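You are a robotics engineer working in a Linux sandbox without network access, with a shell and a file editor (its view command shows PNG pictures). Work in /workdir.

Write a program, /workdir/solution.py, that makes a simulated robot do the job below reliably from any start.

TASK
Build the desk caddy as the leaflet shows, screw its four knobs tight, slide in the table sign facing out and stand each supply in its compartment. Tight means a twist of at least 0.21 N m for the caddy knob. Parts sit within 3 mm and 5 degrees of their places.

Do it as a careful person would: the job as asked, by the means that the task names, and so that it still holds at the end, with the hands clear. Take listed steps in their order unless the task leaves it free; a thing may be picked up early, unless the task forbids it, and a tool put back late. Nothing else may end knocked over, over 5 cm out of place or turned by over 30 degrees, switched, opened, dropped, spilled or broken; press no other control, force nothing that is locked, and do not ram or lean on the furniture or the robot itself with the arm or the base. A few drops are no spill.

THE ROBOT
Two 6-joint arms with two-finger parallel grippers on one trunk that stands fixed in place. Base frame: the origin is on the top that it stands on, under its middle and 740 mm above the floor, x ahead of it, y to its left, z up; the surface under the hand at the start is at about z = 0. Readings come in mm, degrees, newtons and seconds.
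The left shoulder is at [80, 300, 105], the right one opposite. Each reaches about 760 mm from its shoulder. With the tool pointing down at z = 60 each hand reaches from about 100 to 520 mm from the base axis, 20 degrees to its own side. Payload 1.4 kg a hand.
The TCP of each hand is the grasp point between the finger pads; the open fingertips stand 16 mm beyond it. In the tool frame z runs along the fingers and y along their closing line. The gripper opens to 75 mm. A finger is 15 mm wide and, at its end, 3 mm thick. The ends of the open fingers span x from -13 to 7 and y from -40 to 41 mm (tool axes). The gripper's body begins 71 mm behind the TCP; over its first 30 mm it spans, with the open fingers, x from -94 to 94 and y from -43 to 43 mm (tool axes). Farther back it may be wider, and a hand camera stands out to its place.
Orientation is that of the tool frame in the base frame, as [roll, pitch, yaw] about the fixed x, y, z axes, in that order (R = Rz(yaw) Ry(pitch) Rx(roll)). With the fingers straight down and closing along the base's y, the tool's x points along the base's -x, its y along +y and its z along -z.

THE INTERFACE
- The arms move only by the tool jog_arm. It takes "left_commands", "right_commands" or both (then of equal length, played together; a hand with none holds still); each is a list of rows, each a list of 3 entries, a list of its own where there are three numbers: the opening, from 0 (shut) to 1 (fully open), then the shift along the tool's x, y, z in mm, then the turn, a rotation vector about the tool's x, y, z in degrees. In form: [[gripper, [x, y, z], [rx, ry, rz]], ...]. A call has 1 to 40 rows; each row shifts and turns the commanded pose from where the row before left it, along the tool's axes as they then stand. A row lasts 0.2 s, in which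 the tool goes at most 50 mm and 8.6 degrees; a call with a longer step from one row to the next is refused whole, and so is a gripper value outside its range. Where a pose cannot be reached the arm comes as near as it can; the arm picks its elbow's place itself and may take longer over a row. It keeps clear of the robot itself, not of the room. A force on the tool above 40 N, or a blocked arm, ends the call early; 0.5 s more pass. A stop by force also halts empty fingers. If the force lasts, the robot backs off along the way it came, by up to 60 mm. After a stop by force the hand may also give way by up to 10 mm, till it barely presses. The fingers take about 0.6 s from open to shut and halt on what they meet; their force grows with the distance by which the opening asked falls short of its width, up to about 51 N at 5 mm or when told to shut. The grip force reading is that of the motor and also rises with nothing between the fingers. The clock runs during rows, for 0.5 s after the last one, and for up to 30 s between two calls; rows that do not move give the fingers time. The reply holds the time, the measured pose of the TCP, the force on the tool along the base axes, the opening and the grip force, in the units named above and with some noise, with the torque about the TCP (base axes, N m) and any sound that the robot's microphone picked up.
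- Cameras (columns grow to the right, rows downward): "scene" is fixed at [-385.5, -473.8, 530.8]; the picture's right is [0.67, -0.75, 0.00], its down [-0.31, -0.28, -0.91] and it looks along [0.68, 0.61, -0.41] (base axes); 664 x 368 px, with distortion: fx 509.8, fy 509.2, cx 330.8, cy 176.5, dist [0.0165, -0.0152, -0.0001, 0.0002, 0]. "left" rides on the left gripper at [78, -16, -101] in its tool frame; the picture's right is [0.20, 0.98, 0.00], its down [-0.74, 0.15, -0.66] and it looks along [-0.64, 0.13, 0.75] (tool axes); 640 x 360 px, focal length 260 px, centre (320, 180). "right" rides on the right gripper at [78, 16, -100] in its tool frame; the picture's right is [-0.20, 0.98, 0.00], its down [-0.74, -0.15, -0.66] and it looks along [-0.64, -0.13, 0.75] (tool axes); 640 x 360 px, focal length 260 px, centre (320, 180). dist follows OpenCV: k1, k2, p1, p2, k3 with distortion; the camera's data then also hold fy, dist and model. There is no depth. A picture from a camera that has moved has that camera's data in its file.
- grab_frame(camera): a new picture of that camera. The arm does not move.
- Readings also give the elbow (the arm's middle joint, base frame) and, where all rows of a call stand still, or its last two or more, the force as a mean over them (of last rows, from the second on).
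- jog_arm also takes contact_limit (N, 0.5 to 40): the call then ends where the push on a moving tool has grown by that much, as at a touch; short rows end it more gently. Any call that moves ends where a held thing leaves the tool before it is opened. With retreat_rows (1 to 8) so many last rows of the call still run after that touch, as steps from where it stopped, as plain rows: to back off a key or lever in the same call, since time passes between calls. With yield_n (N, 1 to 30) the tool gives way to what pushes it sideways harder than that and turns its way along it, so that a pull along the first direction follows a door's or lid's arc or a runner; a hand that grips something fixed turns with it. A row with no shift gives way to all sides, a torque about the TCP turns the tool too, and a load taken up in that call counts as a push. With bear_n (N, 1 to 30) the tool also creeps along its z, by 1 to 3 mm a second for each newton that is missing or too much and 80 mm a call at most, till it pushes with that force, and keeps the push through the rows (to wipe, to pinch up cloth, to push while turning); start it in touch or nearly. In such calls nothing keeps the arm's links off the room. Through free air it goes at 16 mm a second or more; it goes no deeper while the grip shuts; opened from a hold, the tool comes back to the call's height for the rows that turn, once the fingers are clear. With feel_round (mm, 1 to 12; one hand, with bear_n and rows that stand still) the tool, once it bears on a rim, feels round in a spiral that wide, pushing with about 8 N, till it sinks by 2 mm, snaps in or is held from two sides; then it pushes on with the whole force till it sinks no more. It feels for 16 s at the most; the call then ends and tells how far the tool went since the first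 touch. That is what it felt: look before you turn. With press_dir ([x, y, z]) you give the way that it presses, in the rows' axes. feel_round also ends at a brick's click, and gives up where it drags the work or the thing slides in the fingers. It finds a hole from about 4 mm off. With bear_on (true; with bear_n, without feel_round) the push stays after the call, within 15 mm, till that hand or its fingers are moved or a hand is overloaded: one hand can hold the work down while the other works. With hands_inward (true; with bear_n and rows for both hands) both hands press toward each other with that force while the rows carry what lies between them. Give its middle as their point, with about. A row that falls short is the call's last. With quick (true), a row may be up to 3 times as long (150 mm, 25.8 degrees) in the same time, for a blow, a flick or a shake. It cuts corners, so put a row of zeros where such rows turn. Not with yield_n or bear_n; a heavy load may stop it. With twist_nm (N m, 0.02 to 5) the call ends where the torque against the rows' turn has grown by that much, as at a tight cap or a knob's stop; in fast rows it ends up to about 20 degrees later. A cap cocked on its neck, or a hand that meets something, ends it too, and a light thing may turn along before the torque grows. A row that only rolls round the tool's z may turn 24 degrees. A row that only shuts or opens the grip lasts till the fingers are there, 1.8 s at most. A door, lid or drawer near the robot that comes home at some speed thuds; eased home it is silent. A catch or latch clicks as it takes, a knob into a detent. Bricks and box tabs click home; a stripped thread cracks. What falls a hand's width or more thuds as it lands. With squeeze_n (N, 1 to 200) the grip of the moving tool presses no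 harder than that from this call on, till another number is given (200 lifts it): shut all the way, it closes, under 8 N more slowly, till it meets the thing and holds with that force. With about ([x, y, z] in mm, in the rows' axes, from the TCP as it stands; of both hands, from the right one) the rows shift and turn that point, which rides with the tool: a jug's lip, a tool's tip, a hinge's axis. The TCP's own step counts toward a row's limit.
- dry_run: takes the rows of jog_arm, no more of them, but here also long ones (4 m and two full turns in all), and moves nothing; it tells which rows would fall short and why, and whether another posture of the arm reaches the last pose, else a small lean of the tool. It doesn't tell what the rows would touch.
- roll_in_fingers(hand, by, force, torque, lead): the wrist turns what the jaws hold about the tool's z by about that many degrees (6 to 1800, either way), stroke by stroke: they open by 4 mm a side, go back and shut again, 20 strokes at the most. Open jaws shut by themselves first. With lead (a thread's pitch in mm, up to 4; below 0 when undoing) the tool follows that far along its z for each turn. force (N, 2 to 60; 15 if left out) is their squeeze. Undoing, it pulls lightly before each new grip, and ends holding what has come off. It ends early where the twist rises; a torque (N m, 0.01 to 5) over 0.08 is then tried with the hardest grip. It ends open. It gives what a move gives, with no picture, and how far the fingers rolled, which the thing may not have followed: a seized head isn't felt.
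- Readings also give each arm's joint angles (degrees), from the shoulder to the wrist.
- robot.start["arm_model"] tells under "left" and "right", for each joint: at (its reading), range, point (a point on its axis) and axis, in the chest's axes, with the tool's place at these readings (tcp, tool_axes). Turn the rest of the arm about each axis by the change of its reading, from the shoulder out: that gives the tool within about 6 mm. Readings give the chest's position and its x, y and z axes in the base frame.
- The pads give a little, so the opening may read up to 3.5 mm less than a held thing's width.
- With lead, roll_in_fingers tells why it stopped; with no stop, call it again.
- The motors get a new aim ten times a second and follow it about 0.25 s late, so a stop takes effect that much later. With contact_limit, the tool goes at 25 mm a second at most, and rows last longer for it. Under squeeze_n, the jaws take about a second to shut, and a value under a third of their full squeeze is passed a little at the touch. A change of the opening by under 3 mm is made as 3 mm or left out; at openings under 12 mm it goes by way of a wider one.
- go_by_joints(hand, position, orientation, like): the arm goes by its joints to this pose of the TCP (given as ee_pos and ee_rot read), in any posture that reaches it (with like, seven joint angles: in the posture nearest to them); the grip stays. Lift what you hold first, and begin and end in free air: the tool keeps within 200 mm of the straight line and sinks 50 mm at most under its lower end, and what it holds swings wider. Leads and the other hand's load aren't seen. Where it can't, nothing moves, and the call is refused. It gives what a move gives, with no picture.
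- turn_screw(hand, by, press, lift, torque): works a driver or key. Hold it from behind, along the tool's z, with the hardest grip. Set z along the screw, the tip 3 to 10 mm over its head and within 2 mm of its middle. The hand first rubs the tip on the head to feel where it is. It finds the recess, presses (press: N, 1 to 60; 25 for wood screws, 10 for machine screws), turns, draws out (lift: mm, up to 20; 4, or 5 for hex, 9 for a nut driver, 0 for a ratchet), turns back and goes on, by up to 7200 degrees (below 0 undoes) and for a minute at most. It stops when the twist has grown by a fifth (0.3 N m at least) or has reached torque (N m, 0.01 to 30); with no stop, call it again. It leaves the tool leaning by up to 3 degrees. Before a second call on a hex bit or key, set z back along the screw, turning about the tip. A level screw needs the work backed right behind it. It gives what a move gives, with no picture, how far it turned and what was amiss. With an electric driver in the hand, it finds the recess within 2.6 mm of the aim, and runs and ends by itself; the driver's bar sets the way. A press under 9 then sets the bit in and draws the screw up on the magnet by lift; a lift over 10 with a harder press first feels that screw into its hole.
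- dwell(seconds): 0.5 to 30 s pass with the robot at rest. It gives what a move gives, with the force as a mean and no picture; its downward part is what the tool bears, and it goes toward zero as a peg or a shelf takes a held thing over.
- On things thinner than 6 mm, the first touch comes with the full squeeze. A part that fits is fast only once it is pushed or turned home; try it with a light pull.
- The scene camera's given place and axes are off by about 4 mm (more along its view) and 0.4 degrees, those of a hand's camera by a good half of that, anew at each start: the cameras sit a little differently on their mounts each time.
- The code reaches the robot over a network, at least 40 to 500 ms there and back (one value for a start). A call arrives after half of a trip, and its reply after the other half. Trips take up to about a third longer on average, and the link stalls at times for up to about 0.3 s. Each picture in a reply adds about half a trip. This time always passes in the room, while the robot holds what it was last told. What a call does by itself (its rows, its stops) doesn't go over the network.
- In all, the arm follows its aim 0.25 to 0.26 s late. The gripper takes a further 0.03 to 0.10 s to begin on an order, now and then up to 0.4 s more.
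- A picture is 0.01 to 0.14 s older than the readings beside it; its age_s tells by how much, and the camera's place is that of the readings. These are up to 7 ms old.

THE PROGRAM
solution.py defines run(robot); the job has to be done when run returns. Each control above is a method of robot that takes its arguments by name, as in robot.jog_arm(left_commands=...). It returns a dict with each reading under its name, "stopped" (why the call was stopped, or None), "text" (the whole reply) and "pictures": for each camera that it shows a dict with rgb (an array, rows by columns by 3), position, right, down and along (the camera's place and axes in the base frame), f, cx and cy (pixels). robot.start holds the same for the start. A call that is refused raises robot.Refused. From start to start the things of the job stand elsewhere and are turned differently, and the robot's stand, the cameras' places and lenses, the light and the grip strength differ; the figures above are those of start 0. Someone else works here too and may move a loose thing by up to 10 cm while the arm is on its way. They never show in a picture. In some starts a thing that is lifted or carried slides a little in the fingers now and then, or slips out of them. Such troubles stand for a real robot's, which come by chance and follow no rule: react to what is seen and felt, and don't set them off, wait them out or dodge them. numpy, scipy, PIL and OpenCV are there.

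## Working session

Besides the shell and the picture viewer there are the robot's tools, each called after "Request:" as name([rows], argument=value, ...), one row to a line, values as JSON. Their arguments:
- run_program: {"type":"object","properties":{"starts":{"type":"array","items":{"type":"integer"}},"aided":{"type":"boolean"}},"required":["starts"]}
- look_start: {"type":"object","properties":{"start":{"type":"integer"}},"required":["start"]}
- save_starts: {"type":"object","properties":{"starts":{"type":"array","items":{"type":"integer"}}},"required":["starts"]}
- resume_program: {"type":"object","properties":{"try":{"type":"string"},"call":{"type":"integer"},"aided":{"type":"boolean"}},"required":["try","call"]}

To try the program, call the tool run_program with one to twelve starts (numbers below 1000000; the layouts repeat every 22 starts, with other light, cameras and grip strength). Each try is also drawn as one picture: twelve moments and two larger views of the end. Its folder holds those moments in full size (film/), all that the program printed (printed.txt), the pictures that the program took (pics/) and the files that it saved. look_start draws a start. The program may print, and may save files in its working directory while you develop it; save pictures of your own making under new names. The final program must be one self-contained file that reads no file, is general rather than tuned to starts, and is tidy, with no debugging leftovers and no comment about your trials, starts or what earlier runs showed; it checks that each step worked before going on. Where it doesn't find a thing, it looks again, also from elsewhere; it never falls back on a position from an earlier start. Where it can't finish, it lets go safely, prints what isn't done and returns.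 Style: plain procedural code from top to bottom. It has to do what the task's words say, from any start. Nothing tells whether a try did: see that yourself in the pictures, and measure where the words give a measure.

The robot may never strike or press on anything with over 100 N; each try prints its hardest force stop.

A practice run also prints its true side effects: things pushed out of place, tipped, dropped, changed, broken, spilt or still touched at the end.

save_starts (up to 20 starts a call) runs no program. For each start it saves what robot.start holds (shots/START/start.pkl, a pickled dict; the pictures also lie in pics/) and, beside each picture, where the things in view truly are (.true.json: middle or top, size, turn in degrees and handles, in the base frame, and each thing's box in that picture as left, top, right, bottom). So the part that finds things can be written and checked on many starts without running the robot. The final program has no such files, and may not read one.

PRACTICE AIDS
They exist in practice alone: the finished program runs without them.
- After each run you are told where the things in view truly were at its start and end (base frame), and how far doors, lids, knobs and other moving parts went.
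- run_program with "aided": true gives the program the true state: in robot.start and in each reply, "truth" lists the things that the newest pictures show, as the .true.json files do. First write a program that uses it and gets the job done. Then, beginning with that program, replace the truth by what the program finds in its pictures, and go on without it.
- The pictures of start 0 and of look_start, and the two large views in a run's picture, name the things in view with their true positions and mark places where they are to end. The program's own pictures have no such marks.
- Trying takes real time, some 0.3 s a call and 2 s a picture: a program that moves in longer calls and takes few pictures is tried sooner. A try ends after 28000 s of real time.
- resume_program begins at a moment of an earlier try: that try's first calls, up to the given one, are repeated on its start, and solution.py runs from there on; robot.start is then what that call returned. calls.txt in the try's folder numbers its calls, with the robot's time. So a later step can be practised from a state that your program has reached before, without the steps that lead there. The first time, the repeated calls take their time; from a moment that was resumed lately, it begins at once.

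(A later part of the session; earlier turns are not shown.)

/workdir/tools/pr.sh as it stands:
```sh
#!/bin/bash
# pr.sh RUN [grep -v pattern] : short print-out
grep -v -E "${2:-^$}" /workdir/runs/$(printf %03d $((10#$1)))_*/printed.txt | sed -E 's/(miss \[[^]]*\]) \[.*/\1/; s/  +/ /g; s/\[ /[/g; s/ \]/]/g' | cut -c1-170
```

```bash
cd /workdir && tools/pr.sh 24 "locate|in hand|grooves" | grep -v -E "^$" | sed -E 's/^\[[0-9]+ [0-9]+s\] //' | awk '/TRIAL 0/{skip=1} /TRIAL [12]/{skip=0} !skip' | cut -c1-90 | head -75; grep -n "def main" -A40 dev/x4.py | cut -c1-260
```

```text
TRIAL 1 (0, 0, 0)
x -2.56 y [0.03 -0.05] z [-3.63 4.59] [3.3, -1.9, 1.7]
x -2.49 y [-1.07 -0.89] z [-4.91 2.99] [-0.3, -0.1, -1.0]
x 1.69 y [-0.38 0.13] z [-6.73 -6.48] [4.0, -1.1, 0.9]
x 2.23 y [0.27 -0.85] z [-6.25 -6.88] [3.2, 0.4, 1.3]
x 1.87 y [0.36 -0.65] z [-7.27 -7.9] [4.1, 0.2, 1.9]
RESULT 1 IN [([324.0, 249.0, 97.0], 107.0, 1)]
TRIAL 2 (0, 0, 0)
x -0.8 y [-0.67 -0.52] z [-4.19 4.28] [2.7, -0.2, 2.3]
x -1.46 y [-1.19 -0.93] z [-7.26 1.2] [2.1, 0.2, 0.0]
x -1.03 y [-0.58 0.28] z [-8.83 -5.72] [-2.9, 1.9, -1.3]
x -0.95 y [-0.38 0.09] z [-9.18 -7.] [-2.0, 1.0, -1.7]
x -1.11 y [-0.6 -0.19] z [-9.16 -6.98] [-0.7, 1.8, 0.2]
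RESULT 2 IN [([324.0, 251.0, 96.0], 107.0, 2)]
TRIAL 1 (1.3, 1.2, 0.6)
x -3.17 y [0.77 1.59] z [-2.32 5.82] [3.9, -1.8, 5.6]
x -2.27 y [0.01 0.79] z [-3.24 4.11] [-0.7, -1.2, -0.1]
x 0.79 y [-0.54 0.61] z [-7.21 -7.49] [4.7, -2.3, 1.7]
x 0.26 y [0.61 0.16] z [-6.45 -7.45] [2.5, -0.8, 1.2]
x 0.13 y [0.65 0.21] z [-7.25 -8.25] [3.0, -1.2, 1.0]
RESULT 1 IN [([323.0, 251.0, 97.0], 107.0, 1)]
TRIAL 2 (1.3, 1.2, 0.6)
x -0.92 y [0.39 -0.09] z [-6.19 2.32] [3.0, -1.2, 1.1]
x -0.63 y [0.32 -0.57] z [-6.64 2.36] [-0.1, -1.0, 0.1]
x -0.78 y [0.74 0.42] z [-10.08 -6.74] [-1.9, 1.0, -1.1]
x 0.06 y [-0.21 -0.45] z [-9.61 -7.26] [-2.9, 1.1, -2.7]
x -0.18 y [0.19 -0.06] z [-10.05 -7.85] [-2.0, 1.5, -0.6]
RESULT 2 IN [([323.0, 252.0, 95.0], 108.0, 1)]
TRIAL 1 (-1.3, -1.2, 0.6)
x -2.5 y [-0.25 0.6] z [-4.14 4.11] [3.8, -0.7, 1.8]
x -2.57 y [-0.43 0.57] z [-4.4 3.69] [0.5, -1.6, 0.1]
x 2.5 y [-0.68 0.63] z [-6.71 -6.44] [4.2, -1.0, 1.5]
x 1.37 y [0.49 0.3] z [-6.53 -7.3] [0.6, 0.1, -0.8]
x 1.31 y [0.13 -0.01] z [-6.52 -7.44] [1.7, -1.3, 1.5]
RESULT 1 IN [([323.0, 251.0, 98.0], 108.0, 1)]
TRIAL 2 (-1.3, -1.2, 0.6)
x -4.78 y [-2.12 -2.74] z [-1.56 7.4] [3.4, -0.7, 5.0]
x -4.15 y [-2.41 -3.14] z [-1.55 8.03] [1.0, -0.6, 4.6]
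x -4.03 y [-2.32 -2.56] z [-1.59 1.85] [-1.0, -0.4, 3.2]
x -2.97 y [-2.86 -2.51] z [-1.7 0.88] [-0.9, -0.9, 3.9]
x -3.53 y [-2.44 -2.42] z [-1.61 1.] [-0.3, 0.8, 5.2]
RESULT 2 no [([325.0, 251.0, 104.0], 108.0, 2)]
TRIAL 1 (1.3, -1.2, -0.6)
x -2.03 y [-1.07 -2.05] z [-2.1 5.08] [2.6, -1.2, 2.0]
x -1.72 y [-2.02 -3.03] z [-2.25 4.28] [0.5, -1.1, 0.7]
x -0.65 y [-2.51 -2.76] z [-0.87 -0.98] [3.1, -2.1, 6.9]
x -0.83 y [-0.92 -2.8] z [-0.03 -0.7] [2.1, -1.0, 5.7]
x -0.9 y [-1.21 -2.96] z [0.12 -0.87] [2.5, -1.5, 6.5]
RESULT 1 no [([323.0, 254.0, 105.0], 108.0, 1)]
TRIAL 2 (1.3, -1.2, -0.6)
x -1.24 y [-2.14 -0.88] z [-1.12 7.59] [2.6, -1.0, 4.2]
x -1.43 y [-2.07 -0.71] z [-1.21 7.96] [0.4, -0.1, 2.0]
x -1.21 y [-2.08 -0.28] z [-1.26 1.76] [-2.8, -0.1, 2.1]
x -1.03 y [-2.26 0.02] z [-1.39 1.3] [0.0, 0.2, 3.2]
x -1.45 y [-2.16 -0.05] z [-1.49 1.21] [0.4, 0.9, 5.2]
RESULT 2 no [([324.0, 253.0, 105.0], 107.0, 2)]
TRIAL 1 (-1.3, 1.2, -0.6)
x -1.77 y [0.7 0.01] z [-6.84 1.24] [4.4, -1.5, 0.8]
x -2.2 y [0.38 -0.5] z [-6.02 1.76] [0.4, -0.2, 0.6]
x 1.81 y [0.24 -0.39] z [-9.21 -8.75] [5.2, -2.0, 1.9]
x 2.42 y [0.94 -1.07] z [-7.96 -8.72] [4.0, 0.0, 0.6]
x 1.83 y [0.84 -1.17] z [-9.75 -10.34] [3.4, -1.5, 1.3]
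RESULT 1 IN [([324.0, 250.0, 94.0], 107.0, 1)]
TRIAL 2 (-1.3, 1.2, -0.6)
x -1.94 y [1.11 2.45] z [-5.33 3.21] [2.7, -0.6, 1.6]
x -1.69 y [0.6 2.02] z [-6.05 2.63] [0.1, -1.3, -0.3]
x -0.78 y [-0.06 1.94] z [-6.6 -4.26] [-2.6, 1.5, -1.1]
x -0.34 y [0.4 1.84] z [-8.18 -6.6] [-3.3, 0.0, -2.3]
x -0.83 y [0.22 1.66] z [-8.48 -6.89] [-2.1, 1.6, 0.1]
RESULT 2 IN [([323.0, 252.0, 97.0], 106.0, 1)]
real time 520.13
2:def main(robot):
3-    job=restore(robot);relink(job);hand='left';c=job['caddy'];t=T_(job,'knob0')
4-    s=upright(54,54,72.6,yaw_of(inv(c['pose'])@t['pose']))
5-    job["sag"] = true_pose(job, hand, job["aim"][hand])[Z, 3] - true_pose(job, hand)[Z, 3]
6-    lower_to(job,hand,s,1);look(job,hand);note(kn(),truth('base'))
7-    F=c['pose']@s;A=true_pose(job,hand,job['aim'][hand]);now=0
8-    def swing(a,b,**o):
9-        n=int(abs(b-a)/7.5)+1
10-        return drive(job,hand,joints_to_reach(job,hand,np.array([F@upright(0,0,0,x)@inv(F)@A for x in np.linspace(a,b,n+1)[1:]])),**o)
11-    mid=-job['aim'][hand][5];note(mid)
12-    lo,hi=mid-90,mid+90
13-    for k in range(16):
14-        if now>lo: r=swing(now,lo,twist_nm=.3);note('stroke',k,from_seat(job,hand,s),r[hand+'_moment'],r[hand+'_wrist_force'],r[hand+'_gripper_width'],[x for x in r['text'].split('\n') if 'sound' in x.lower()])
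15-        if job['reading']['stopped']: look(job,hand);note(kn(),truth('base'));break
16-        set_opening(job,hand,42,rest=2);look(job,hand);note(kn(),truth('base'));swing(max(lo,min(now,lo)),hi);now=hi;set_opening(job,hand,0,rest=6)
17-    checkpoint(job,'end')
```

```bash
cd /workdir && ls runs | tr '\n' ' '; for r in 21 22; do echo "== $r"; tools/pr.sh $r "locate|in hand|grooves" | sed -E 's/^\[[0-9]+ [0-9]+s\] //' | cut -c1-130 | head -48; done
```

```text
002_start1 004_start0 005_start0 006_start0 007_start0 008_start1 009_start13 009_start5 009_start6 010_start0 011_start0 012_start0 013_start0 014_start0 015_start0 016_start0 017_start0 018_start0 019_start0 020_start0 021_start0 022_start0 023_start0 024_start0 025_start1 025_start17 025_start18 025_start3 025_start8 025_start9 == 21
lower 1 [-0.49 1.74 4.44 0.07 0.04 -0.19] [0.6, -0.9, 3.0]
[([317.0, 287.0, 86.0], 58.0, 0)] [([269.0, 228.0, 40.0], 6.0, 0)]
-76.6
stroke 0 [2.4 -0.87 3.78 1.97 -1.42 -165.88] [-0.11, 0.05, 0.1] [2.7, -0.7, 3.6] 26.8 []
[([317.0, 287.0, 86.0], -105.0, 0)] [([269.0, 228.0, 40.0], 6.0, 0)]
stroke 1 [1.18 1.87 -1.13 0.72 -0.38 -165.78] [-0.09, -0.02, 0.06] [3.2, 0.0, 1.0] 26.8 []
[([318.0, 289.0, 85.0], 79.0, 0)] [([269.0, 231.0, 40.0], 5.0, 0)]
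stroke 2 [0.86 4.28 -0.84 1.25 0.19 -165.76] [-0.15, 0.22, 0.1] [8.0, 1.0, 1.1] 26.8 []
[([319.0, 290.0, 85.0], -99.0, 0)] [([270.0, 231.0, 40.0], 5.0, 0)]
stroke 3 [0.28 5.4 -1.17 0.91 0.22 -165.86] [-0.06, 0.13, 0.06] [0.0, 1.3, 0.4] 26.6 []
[([319.0, 290.0, 84.0], 83.0, 0)] [([270.0, 231.0, 40.0], 5.0, 0)]
stroke 4 [0.47 4.41 -1.24 1.3 0.07 -165.96] [-0.02, 0.26, 0.11] [7.0, 0.9, 2.7] 26.8 []
[([319.0, 290.0, 84.0], -97.0, 0)] [([269.0, 232.0, 40.0], 5.0, 0)]
stroke 5 [-0.06 5.05 -1.66 0.99 0.41 -165.86] [-0.09, 0.23, 0.07] [4.3, 0.6, -0.1] 26.8 []
[([318.0, 291.0, 83.0], 84.0, 0)] [([269.0, 232.0, 40.0], 5.0, 0)]
stroke 6 [-1.22 5.36 -2.08 1.01 -0.03 -166.07] [-0.06, 0.27, 0.11] [5.9, -0.6, 2.9] 26.8 []
[([317.0, 292.0, 83.0], -95.0, 0)] [([268.0, 233.0, 40.0], 5.0, 0)]
stroke 7 [-1.16 6.53 -1.75 1.07 0.17 -166.26] [0.04, 0.14, 0.11] [2.2, -0.4, 0.7] 26.8 []
[([318.0, 292.0, 82.0], 85.0, 0)] [([268.0, 234.0, 40.0], 5.0, 0)]
stroke 8 [-1.36 7.05 -1.59 0.75 0.19 -166.07] [0.05, -0.15, 0.11] [0.9, 0.2, 0.6] 26.8 []
[([318.0, 293.0, 82.0], -95.0, 0)] [([268.0, 235.0, 40.0], 4.0, 0)]
stroke 9 [-0.19 7.16 -2.29 0.87 -0.08 -165.87] [-0.06, 0.01, 0.13] [4.3, -0.2, 0.8] 26.8 []
[([319.0, 293.0, 81.0], 85.0, 0)] [([269.0, 235.0, 40.0], 4.0, 0)]
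stroke 10 [-1.46 7.65 -2.28 0.93 0.12 -166.07] [-0.07, 0.11, 0.07] [7.5, 1.2, 0.3] 26.8 []
[([318.0, 293.0, 81.0], -94.0, 0)] [([267.0, 236.0, 40.0], 4.0, 0)]
stroke 11 [-1.73 7.38 -1.97 1.19 -0.1 -165.77] [-0.04, 0.25, 0.13] [7.0, -1.1, 1.6] 26.8 []
[([317.0, 294.0, 80.0], 87.0, 0)] [([267.0, 237.0, 40.0], 4.0, 0)]
STOPPED jog_arm stopped in row 21 (left hand): the held thing left the tool; the commanded pose is now the measured one
stroke 12 [6.14 5.25 -1.49 2.8 -1.38 -136.44] [-0.05, -0.04, -0.05] [1.9, 1.1, 0.6] 0.0 []
[([310.0, 308.0, 80.0], 39.0, 0)] [([246.0, 266.0, 40.0], -12.0, 0)]
CHECKPOINT end
real time 318.03
== 22
True [([317.0, 294.0, 80.0], 87.0, 0)] [([267.0, 237.0, 40.0], 4.0, 0)]
72.63
w 26.6
press -0.7 [3.4, 1.4, 11.3] [0.09, 0.37, -0.05]
0 0.9 [0.09, 0.42, 0.08] [0.6, -0.4, 9.4] 26.6 []
1 1.1 [0.14, 0.24, 0.13] [-2.3, 1.4, 8.5] 26.8 []
2 1.7 [0.02, 0.18, 0.13] [-2.4, 1.5, 8.4] 26.8 []
[([318.0, 294.0, 80.0], 68.0, 0)] [([267.0, 237.0, 40.0], 4.0, 0)]
3 2.7 [0.11, 0.28, 0.25] [-0.4, 1.8, 8.6] 26.8 []
4 3.0 [0.16, 0.09, 0.38] [-1.5, 0.1, 7.9] 26.8 []
5 3.6 [0.12, 0.17, 0.39] [-2.4, 1.3, 8.8] 26.8 []
[([318.0, 294.0, 80.0], 49.0, 0)] [([266.0, 238.0, 40.0], 2.0, 0)]
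6 2.5 [0.05, -0.03, 0.23] [-3.1, 0.3, 8.3] 26.0 []
7 3.6 [-0.04, 0.0, 0.38] [-2.2, 0.9, 8.6] 25.8 []
8 3.6 [0.07, 0.0, 0.4] [-2.9, 0.8, 7.8] 25.8 []
[([316.0, 295.0, 80.0], 41.0, 0)] [([258.0, 245.0, 40.0], -4.0, 0)]
9 3.6 [-0.02, -0.02, 0.36] [-0.9, 1.3, 8.0] 25.8 []
STOPPED jog_arm stopped in row 3 (left hand): the held thing left the tool; the commanded pose is now the measured one
10 1.0 [0.0, -0.01, 0.02] [-0.3, -0.6, -0.1] 0.0 []
t: 667.0
left_ee_pos: [318.6, 299.5, 80.6]
left_ee_rot: [-178.0, -2.1, -165.5]
left_wrist_force: [-0.3, -0.6, -0.1]
left_moment: [0.0, -0.01, 0.02]
left_gripper_width: 0.0
left_finger_force: 36.0
left_joint angles: [-3.3, 8.8, 0.0, 105.7, 67.1, 87.6, 11.2]
left_elbow: [119.9, 302.9, 366.2]
right_ee_pos: [227.0, -345.6, 337.8]
right_ee_rot: [-179.8, 50.0, 164.9]
right_wrist_force: [0.0, -0.2, -0.6]
right_moment: [0.0, 0.02, -0.05]
right_gripper_width: 0.0
right_finger_force: 39.4
right_joint angles: [-15.0, -34.8, 0.0, 84.5, 80.3, 90.2, 0.1]
right_elbow: [-66.0, -266.0, 322.0]
left joints allow a turn about the tool's z of: [130.0, -110.0]
chest position: [0.1, 0.1, 105.0]
chest axes: [[1.0, 0.0, 0.0], [0.0, 1.0, 0.0], [0.0, 0.0, 1.0]]
stopped in row 3 (left hand): the held thing left the tool; the commanded pose is now the measured one
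real time 326.59
```

```bash
cd /workdir && wc -l src/* dev/* tools/* && cat src/a_geometry.py src/b_models.py
```

```text
   145 src/a_geometry.py
   104 src/b_models.py
    72 src/bb_kinds.py
   217 src/c_vision.py
   224 src/d_motion.py
   260 src/e_looking.py
    74 src/f_survey.py
   110 src/g_finding.py
   115 src/h_skills.py
    16 src/z_main.py
   699 dev/cal.pkl
    51 dev/dbg.py
     8 dev/e1.py
    13 dev/e2.py
    15 dev/e3.py
    16 dev/e4.py
    22 dev/e5.py
    27 dev/e6.py
     9 dev/g1.py
    30 dev/g2.py
     6 dev/g3.py
    10 dev/g4.py
    38 dev/g5.py
    27 dev/g6.py
    13 dev/g7.py
    59 dev/g8.py
    48 dev/g9.py
    37 dev/hooks.py
    68 dev/lib0.py
    21 dev/models0.py
    94 dev/off.py
    91 dev/stub0.py
    20 dev/t1.py
     6 dev/t2.py
    10 dev/t3.py
    19 dev/t4.py
    19 dev/t5.py
    32 dev/t6.py
    14 dev/t7.py
    10 dev/t8.py
   175 dev/vis0.py
    12 dev/x1.py
    84 dev/x2.py
     5 dev/x3.py
    17 dev/x4.py
    19 dev/x5.py
    14 dev/x6.py
    31 dev/x7.py
     5 dev/x8.py
    20 tools/build.py
    17 tools/crop.py
    20 tools/kin0.py
    15 tools/mont.py
    17 tools/plot.py
     3 tools/pr.sh
    15 tools/show.py
  3338 total
"""Builds the desk caddy: posts, walls, dividers, knobs, table sign and supplies.

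Lengths are in mm, angles in degrees, poses are 4 x 4 matrices. Everything that is known about the
robot and the table is kept in one dict, `job`.
"""
import cv2
import numpy as np
from scipy import ndimage
from scipy.optimize import least_squares
from scipy.spatial import ConvexHull
from scipy.spatial.transform import Rotation

# ---------------------------------------------------------------- poses

X, Y, Z = 0, 1, 2
DOWN = np.diag([-1.0, 1.0, -1.0])


def spin(axis, degrees):
    """Rotation matrices about one of the three axes."""
    a = np.radians(degrees)
    i, j = (axis + 1) % 3, (axis + 2) % 3
    R = np.zeros(np.shape(a) + (3, 3))
    R[..., axis, axis] = 1
    R[..., i, i] = R[..., j, j] = np.cos(a)
    R[..., j, i], R[..., i, j] = np.sin(a), -np.sin(a)
    return R


def pose(place=(0, 0, 0), R=np.eye(3)):
    T = np.zeros(np.broadcast_shapes(np.shape(place)[:-1], R.shape[:-2]) + (4, 4))
    T[..., :3, :3], T[..., :3, 3], T[..., 3, 3] = R, place, 1
    return T


def upright(x, y, z=0.0, yaw=0.0):
    return pose([x, y, z], spin(Z, yaw))


def inv(T):
    R = np.swapaxes(T[..., :3, :3], -1, -2)
    return pose(-np.einsum("...ij,...j->...i", R, T[..., :3, 3]), R)


def apply(T, points):
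    return points @ np.swapaxes(T[..., :3, :3], -1, -2) + (T[:3, 3] if T.ndim == 2 else T[..., None, :3, 3])


def raised(T, height):
    return pose([0, 0, height]) @ T


def turned(T, degrees):
    """T turned about the vertical through its origin."""
    return pose(T[..., :3, 3], spin(Z, np.array(degrees, float)) @ T[..., :3, :3])


def yaw_of(T):
    return np.degrees(np.arctan2(T[1, 0], T[0, 0]))


def levelled(T, rest):
    """The pose nearest to T in which a thing rests on the table as it does in the pose rest."""
    return pose(T[:3, 3] * [1, 1, 0]) @ turned(rest, yaw_of(T @ inv(rest)))


def wrap(degrees, period=360):
    return (degrees + period / 2) % period - period / 2


def nudge(T, step):
    """T moved in its own axes by three shifts and a rotation vector."""
    return T @ pose(step[:3], Rotation.from_rotvec(step[3:], degrees=True).as_matrix())


def offset(A, B):
    """The step that nudges A to B."""
    D = inv(A) @ B
    return np.concatenate([D[..., :3, 3], Rotation.from_matrix(D[..., :3, :3]).as_rotvec(degrees=True)], -1)


def between(A, B, count):
    """Poses on the straight way from A to B, without A."""
    return np.array([nudge(A, offset(A, B) * k / count) for k in range(1, count + 1)])


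def ramp(x, zero, one):
    return np.clip((x - zero) / (one - zero), 0, 1)


def band(x, a, b, c, d):
    return np.minimum(ramp(x, a, b), ramp(x, d, c))


# ---------------------------------------------------------------- the arms' kinematics

SIDE = {"left": 1, "right": -1}
LOWEST = np.array([-148, -88, 2, -88, 2, -118.0])
HIGHEST = np.array([173, 118, 175, 88, 178, 118.0])
UPPER_ARM, FOREARM, FOREARM_BEND, WRIST_LINK, SHOULDER_OUT = 264.0, 252.24, 13.76, 74.0, 20.0
WRIST_IN_TOOL = np.array([-44.0, 0.0, -166.3])


def arm_root(hand):
    return np.array([60.0, 300.0 * SIDE[hand], 105.0])


def arm_chain(hand, q):
    """Shoulder, elbow and the two wrist joints at the joint angles q, and the tool's pose."""
    q = np.moveaxis(np.asarray(q, float), -1, 0)
    swing, pitch = spin(Z, -SIDE[hand] * q[0]), q[1] + q[2] + q[3] - 180
    joints = [arm_root(hand) + SHOULDER_OUT * swing[..., X]]
    for length, angle in ((UPPER_ARM, q[1]), (FOREARM, q[1] + q[2] - FOREARM_BEND), (-WRIST_LINK, pitch)):
        joints.append(joints[-1] + length * (swing @ spin(Y, angle))[..., Z])
    R = swing @ spin(Y, pitch) @ spin(X, SIDE[hand] * (q[4] - 90)) @ spin(Z, SIDE[hand] * q[5]) @ DOWN
    return joints, pose(joints[-1] - R @ WRIST_IN_TOOL, R)


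def tool_at(hand, q):
    return arm_chain(hand, q)[1]


def joints_for(hand, T):
    """Joint angles for the tool pose T; not a number where it is too far away."""
    wrist = T[..., :3, 3] + T[..., :3, :3] @ WRIST_IN_TOOL - arm_root(hand)
    swing = np.degrees(np.arctan2(wrist[..., Y], wrist[..., X]))
    M = spin(Z, -swing) @ T[..., :3, :3] @ DOWN
    pitch = np.arctan2(M[..., 0, 2], M[..., 2, 2])
    lean = np.degrees(np.arcsin(np.clip(-M[..., 1, 2], -1, 1)))
    roll = np.degrees(np.arctan2(M[..., 1, 0], M[..., 1, 1]))
    out = np.hypot(wrist[..., X], wrist[..., Y]) - SHOULDER_OUT + WRIST_LINK * np.sin(pitch)
    up = wrist[..., Z] + WRIST_LINK * np.cos(pitch)
    cosine = (out ** 2 + up ** 2 - UPPER_ARM ** 2 - FOREARM ** 2) / (2 * UPPER_ARM * FOREARM)
    bend = np.arccos(np.where(np.abs(cosine) <= 1, cosine, np.nan))
    shoulder = np.degrees(np.arctan2(out, up) - np.arctan2(FOREARM * np.sin(bend), UPPER_ARM + FOREARM * cosine))
    elbow = np.degrees(bend) + FOREARM_BEND
    s = SIDE[hand]
    return np.stack([-s * swing, shoulder, elbow, 180 + np.degrees(pitch) - shoulder - elbow, 90 + s * lean, s * roll], -1)


def joint_room(q):
    """Degrees left to the nearest joint limit."""
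    return np.nan_to_num(np.minimum(q - LOWEST, HIGHEST - q).min(-1), nan=-999)


# ---------------------------------------------------------------- shapes of the things

TABLE, WOOD, BROWN, RED, YELLOW, GREEN, BLUE, TEAL, WHITE, ORANGE, PURPLE, BLACK, OTHER = range(13)


def make_model(boxes=(), cylinders=(), hulls=(), lines=(), step=2.5):
    """A shape with points along its edges.

    Boxes are (x0, x1, y0, y1, z0, z1, colour), upright cylinders (x, y, radius, z0, z1, colour),
    hulls are corner lists of black convex pieces, and lines are further edges (from, to).
    """
    boxes, cylinders = np.array(boxes, float).reshape(-1, 7), np.array(cylinders, float).reshape(-1, 6)
    low, high = np.minimum(boxes[:, 0:6:2], boxes[:, 1:6:2]), np.maximum(boxes[:, 0:6:2], boxes[:, 1:6:2])
    points, directions, unit = [np.zeros((0, 3))], [np.zeros((0, 3))], np.eye(3)
    for lo, hi in zip(low, high):
        for i in np.flatnonzero(hi - lo >= 2):
            j, k = (i + 1) % 3, (i + 2) % 3
            around = 0.01 * np.array([a * unit[j] + b * unit[k] for a in (-1, 1) for b in (-1, 1)])
            for u, v in ((lo[j], lo[k]), (lo[j], hi[k]), (hi[j], lo[k]), (hi[j], hi[k])):
                p = spaced(lo[i], hi[i], step)[:, None] * unit[i] + u * unit[j] + v * unit[k]
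                near = (p[:, None] + around)[:, :, None]
                filled = ((near > low) & (near < high)).all(3).any(2).sum(1)
                p = p[(filled == 1) | ((filled == 3) & ((hi - lo).min() > 0.5))]
                points.append(p)
                directions.append(np.tile(unit[i], (len(p), 1)))
    for x, y, radius, z0, z1, _ in cylinders:
        rim = spin(Z, spaced(0, 360, min(30, np.degrees(step / radius))))
        for z in (z0, z1) if z1 - z0 > 0.5 else (z1,):
            points.append([x, y, z] + radius * rim[..., X])
            directions.append(rim[..., Y])
    for a, b in np.array(lines, float):
        length = np.linalg.norm(b - a)
        points.append(a + spaced(0, 1, step / length)[:, None] * (b - a))
        directions.append(np.tile((b - a) / length, (len(points[-1]), 1)))
    points = np.vstack(points)
    return dict(boxes=boxes, low=low, high=high, cylinders=cylinders, step=step,
                hulls=[ConvexHull(corners).equations for corners in hulls],
                colours=np.r_[boxes[:, 6], cylinders[:, 5], [BLACK] * len(hulls)].astype(int),
                points=points, directions=np.vstack(directions), bounds=(points.min(0), points.max(0)))


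def spaced(start, end, step):
    count = max(4, int((end - start) / step))
    return start + (np.arange(count) + 0.5) / count * (end - start)


def mirrored(boxes):
    return boxes + [(-b[1], -b[0]) + b[2:] for b in boxes]


def joined(parts):
    """One model from (model, pose) pairs that are turned by quarter turns only."""
    boxes, cylinders = [], []
    for model, T in parts:
        for lo, hi, colour in zip(apply(T, model["low"]), apply(T, model["high"]), model["colours"]):
            boxes.append([*np.c_[lo, hi].ravel().round(3), colour])
        for x, y, radius, z0, z1, colour in model["cylinders"]:
            cylinders.append([*apply(T, np.array([x, y, 0]))[:2], radius, z0 + T[2, 3], z1 + T[2, 3], colour])
    return make_model(boxes, cylinders, step=3.0)


def finger_model(width):
    """Both fingers at this opening and the gripper's body, in the tool frame."""
    tip, knee, shoulder = (7.06, 2.08, 13.37), (7.96, 6.43, -14.79), (9.02, 21.45, -53.51)
    end, far_knee, far_top = (2.97, 0, 17.01), (-9.22, 0, 10.79), (-44.91, 0, -40.53)
    lower = [tip, knee, end, far_knee, (7.06, 0, 13.4), (7.96, 0, -14.8), (-27, 0, -14.8), (-27, 3, -14.8)]
    upper = [knee, shoulder, far_top, (7.96, 0, -14.8), (-27, 0, -14.8), (14, 0, -68), (14, 26, -66), (-50, 0, -68)]
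    hulls, lines = [], []
    for s in (1, -1):
        flip, shift = np.array([1, s, 1]), np.array([0, s * width / 2, 0])
        hulls += [np.array(corners) * flip + shift for corners in (lower, upper)]
        lines += list(np.array([(tip, knee), (knee, shoulder), (far_knee, far_top)]) * flip + shift)
    hulls.append([(x, y, z) for x in (-60, 12) for y in (-36, 36) for z in (-110, -70)])
    return make_model(hulls=hulls, lines=lines)


STUD, FLOOR, POCKET_FLOOR, RIM, STUD_TOP = 54.0, 10.0, 6.6, 72.0, 80.0
CORNERS = [(-STUD, -STUD), (STUD, -STUD), (STUD, STUD), (-STUD, STUD)]
BASE = make_model(
    [(-70, 70, -70, 70, 0, POCKET_FLOOR, WOOD)]
    + [b + (POCKET_FLOOR, FLOOR, WOOD) for b in ((-70, 70, -41.5, 41.5), (-41.5, 41.5, -70, 70), (-70, 70, 66.5, 70),
                                                 (-70, 70, -70, -66.5), (66.5, 70, -70, 70), (-70, -66.5, -70, 70))]
    + [(-36, 36, -68.2, -58, FLOOR, FLOOR + 0.1, RED), (58, 68.2, -36, 36, FLOOR, FLOOR + 0.1, YELLOW),
       (-36, 36, 58, 68.2, FLOOR, FLOOR + 0.1, GREEN), (-68.2, -58, -36, 36, FLOOR, FLOOR + 0.1, BLUE)],
    [(x, y, radius, z0, z1, OTHER) for x, y in CORNERS for radius, z0, z1 in ((2.7, POCKET_FLOOR, 72), (2.9, 72, 79.6))],
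    step=3.0)
POST = make_model([(-12, 6, -12, 6, 0, 66, BROWN), (-12, 12, -12, -3, 0, 66, BROWN), (-12, -3, -12, 12, 0, 66, BROWN),
                   (3, 12, 3, 12, 0, 66, BROWN)], [(0, 0, 3.4, 66, 66.1, OTHER)], step=2.0)
SOLID_POST = make_model([(-12, 12, -12, 12, 0, 66, BROWN)])
WALL = {colour: make_model([(-47.5, 47.5, -2.5, 2.5, 0, 62, colour)] + mirrored([(2.5, 6.3, 2.5, 6.3, 0, 62, colour)]))
        for colour in (YELLOW, GREEN, BLUE)}
WALL[RED] = make_model([(-47.5, 47.5, -2.5, 2.5, 0, 62, RED), (-27.8, 27.8, -9, -2.5, 8, 11, RED)] + mirrored(
    [(2.5, 6.3, 2.5, 6.3, 0, 62, RED), (24.8, 27.8, -9, -2.5, 11, 62, RED), (20.5, 24.8, -9, -6.7, 11, 62, RED)]))
LOWER = make_model([(-51, 51, -2, 2, 0, 30, WHITE)] + mirrored([(2.5, 51, -2, 2, 30, 60, WHITE)]))
UPPER = make_model([(-51, 51, -2, 2, 30, 60, TEAL)] + mirrored([(2.5, 51, -2, 2, 0, 30, TEAL)]))
SIGN = make_model([(-24, 24, -1.4, 1.5, 0, 50, WOOD), (-23, 23, -1.5, -1.4, 1, 49, WHITE)], step=2.0)
KNOB = make_model(cylinders=[(0, 0, 13.8, 0, 11, BLACK), (0, 0, 11.5, 11, 14.3, BLACK)], step=2.0)
CRAYONS = make_model(cylinders=[(0, 0, 20.2, 0, 84, ORANGE), (0, 0, 20.5, 84, 102, ORANGE)])
STICK = make_model(cylinders=[(0, 0, 14.6, 0, 12.5, WHITE), (0, 0, 15, 12.5, 110, PURPLE)])
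PENCILS = make_model(cylinders=[(0, 0, 17.2, 0, 94, BLACK), (0, 0, 17.5, 94, 112, BLACK)])
BOTTLE = make_model(cylinders=[(0, 0, 19, 0, 15.7, WHITE), (0, 0, 19, 15.7, 67.5, TEAL), (0, 0, 19, 67.5, 90.4, WHITE),
                               (0, 0, 9, 90.4, 100.6, WHITE), (0, 0, 10.5, 100.6, 110.4, TEAL), (0, 0, 3, 110.4, 130, TEAL)])
```

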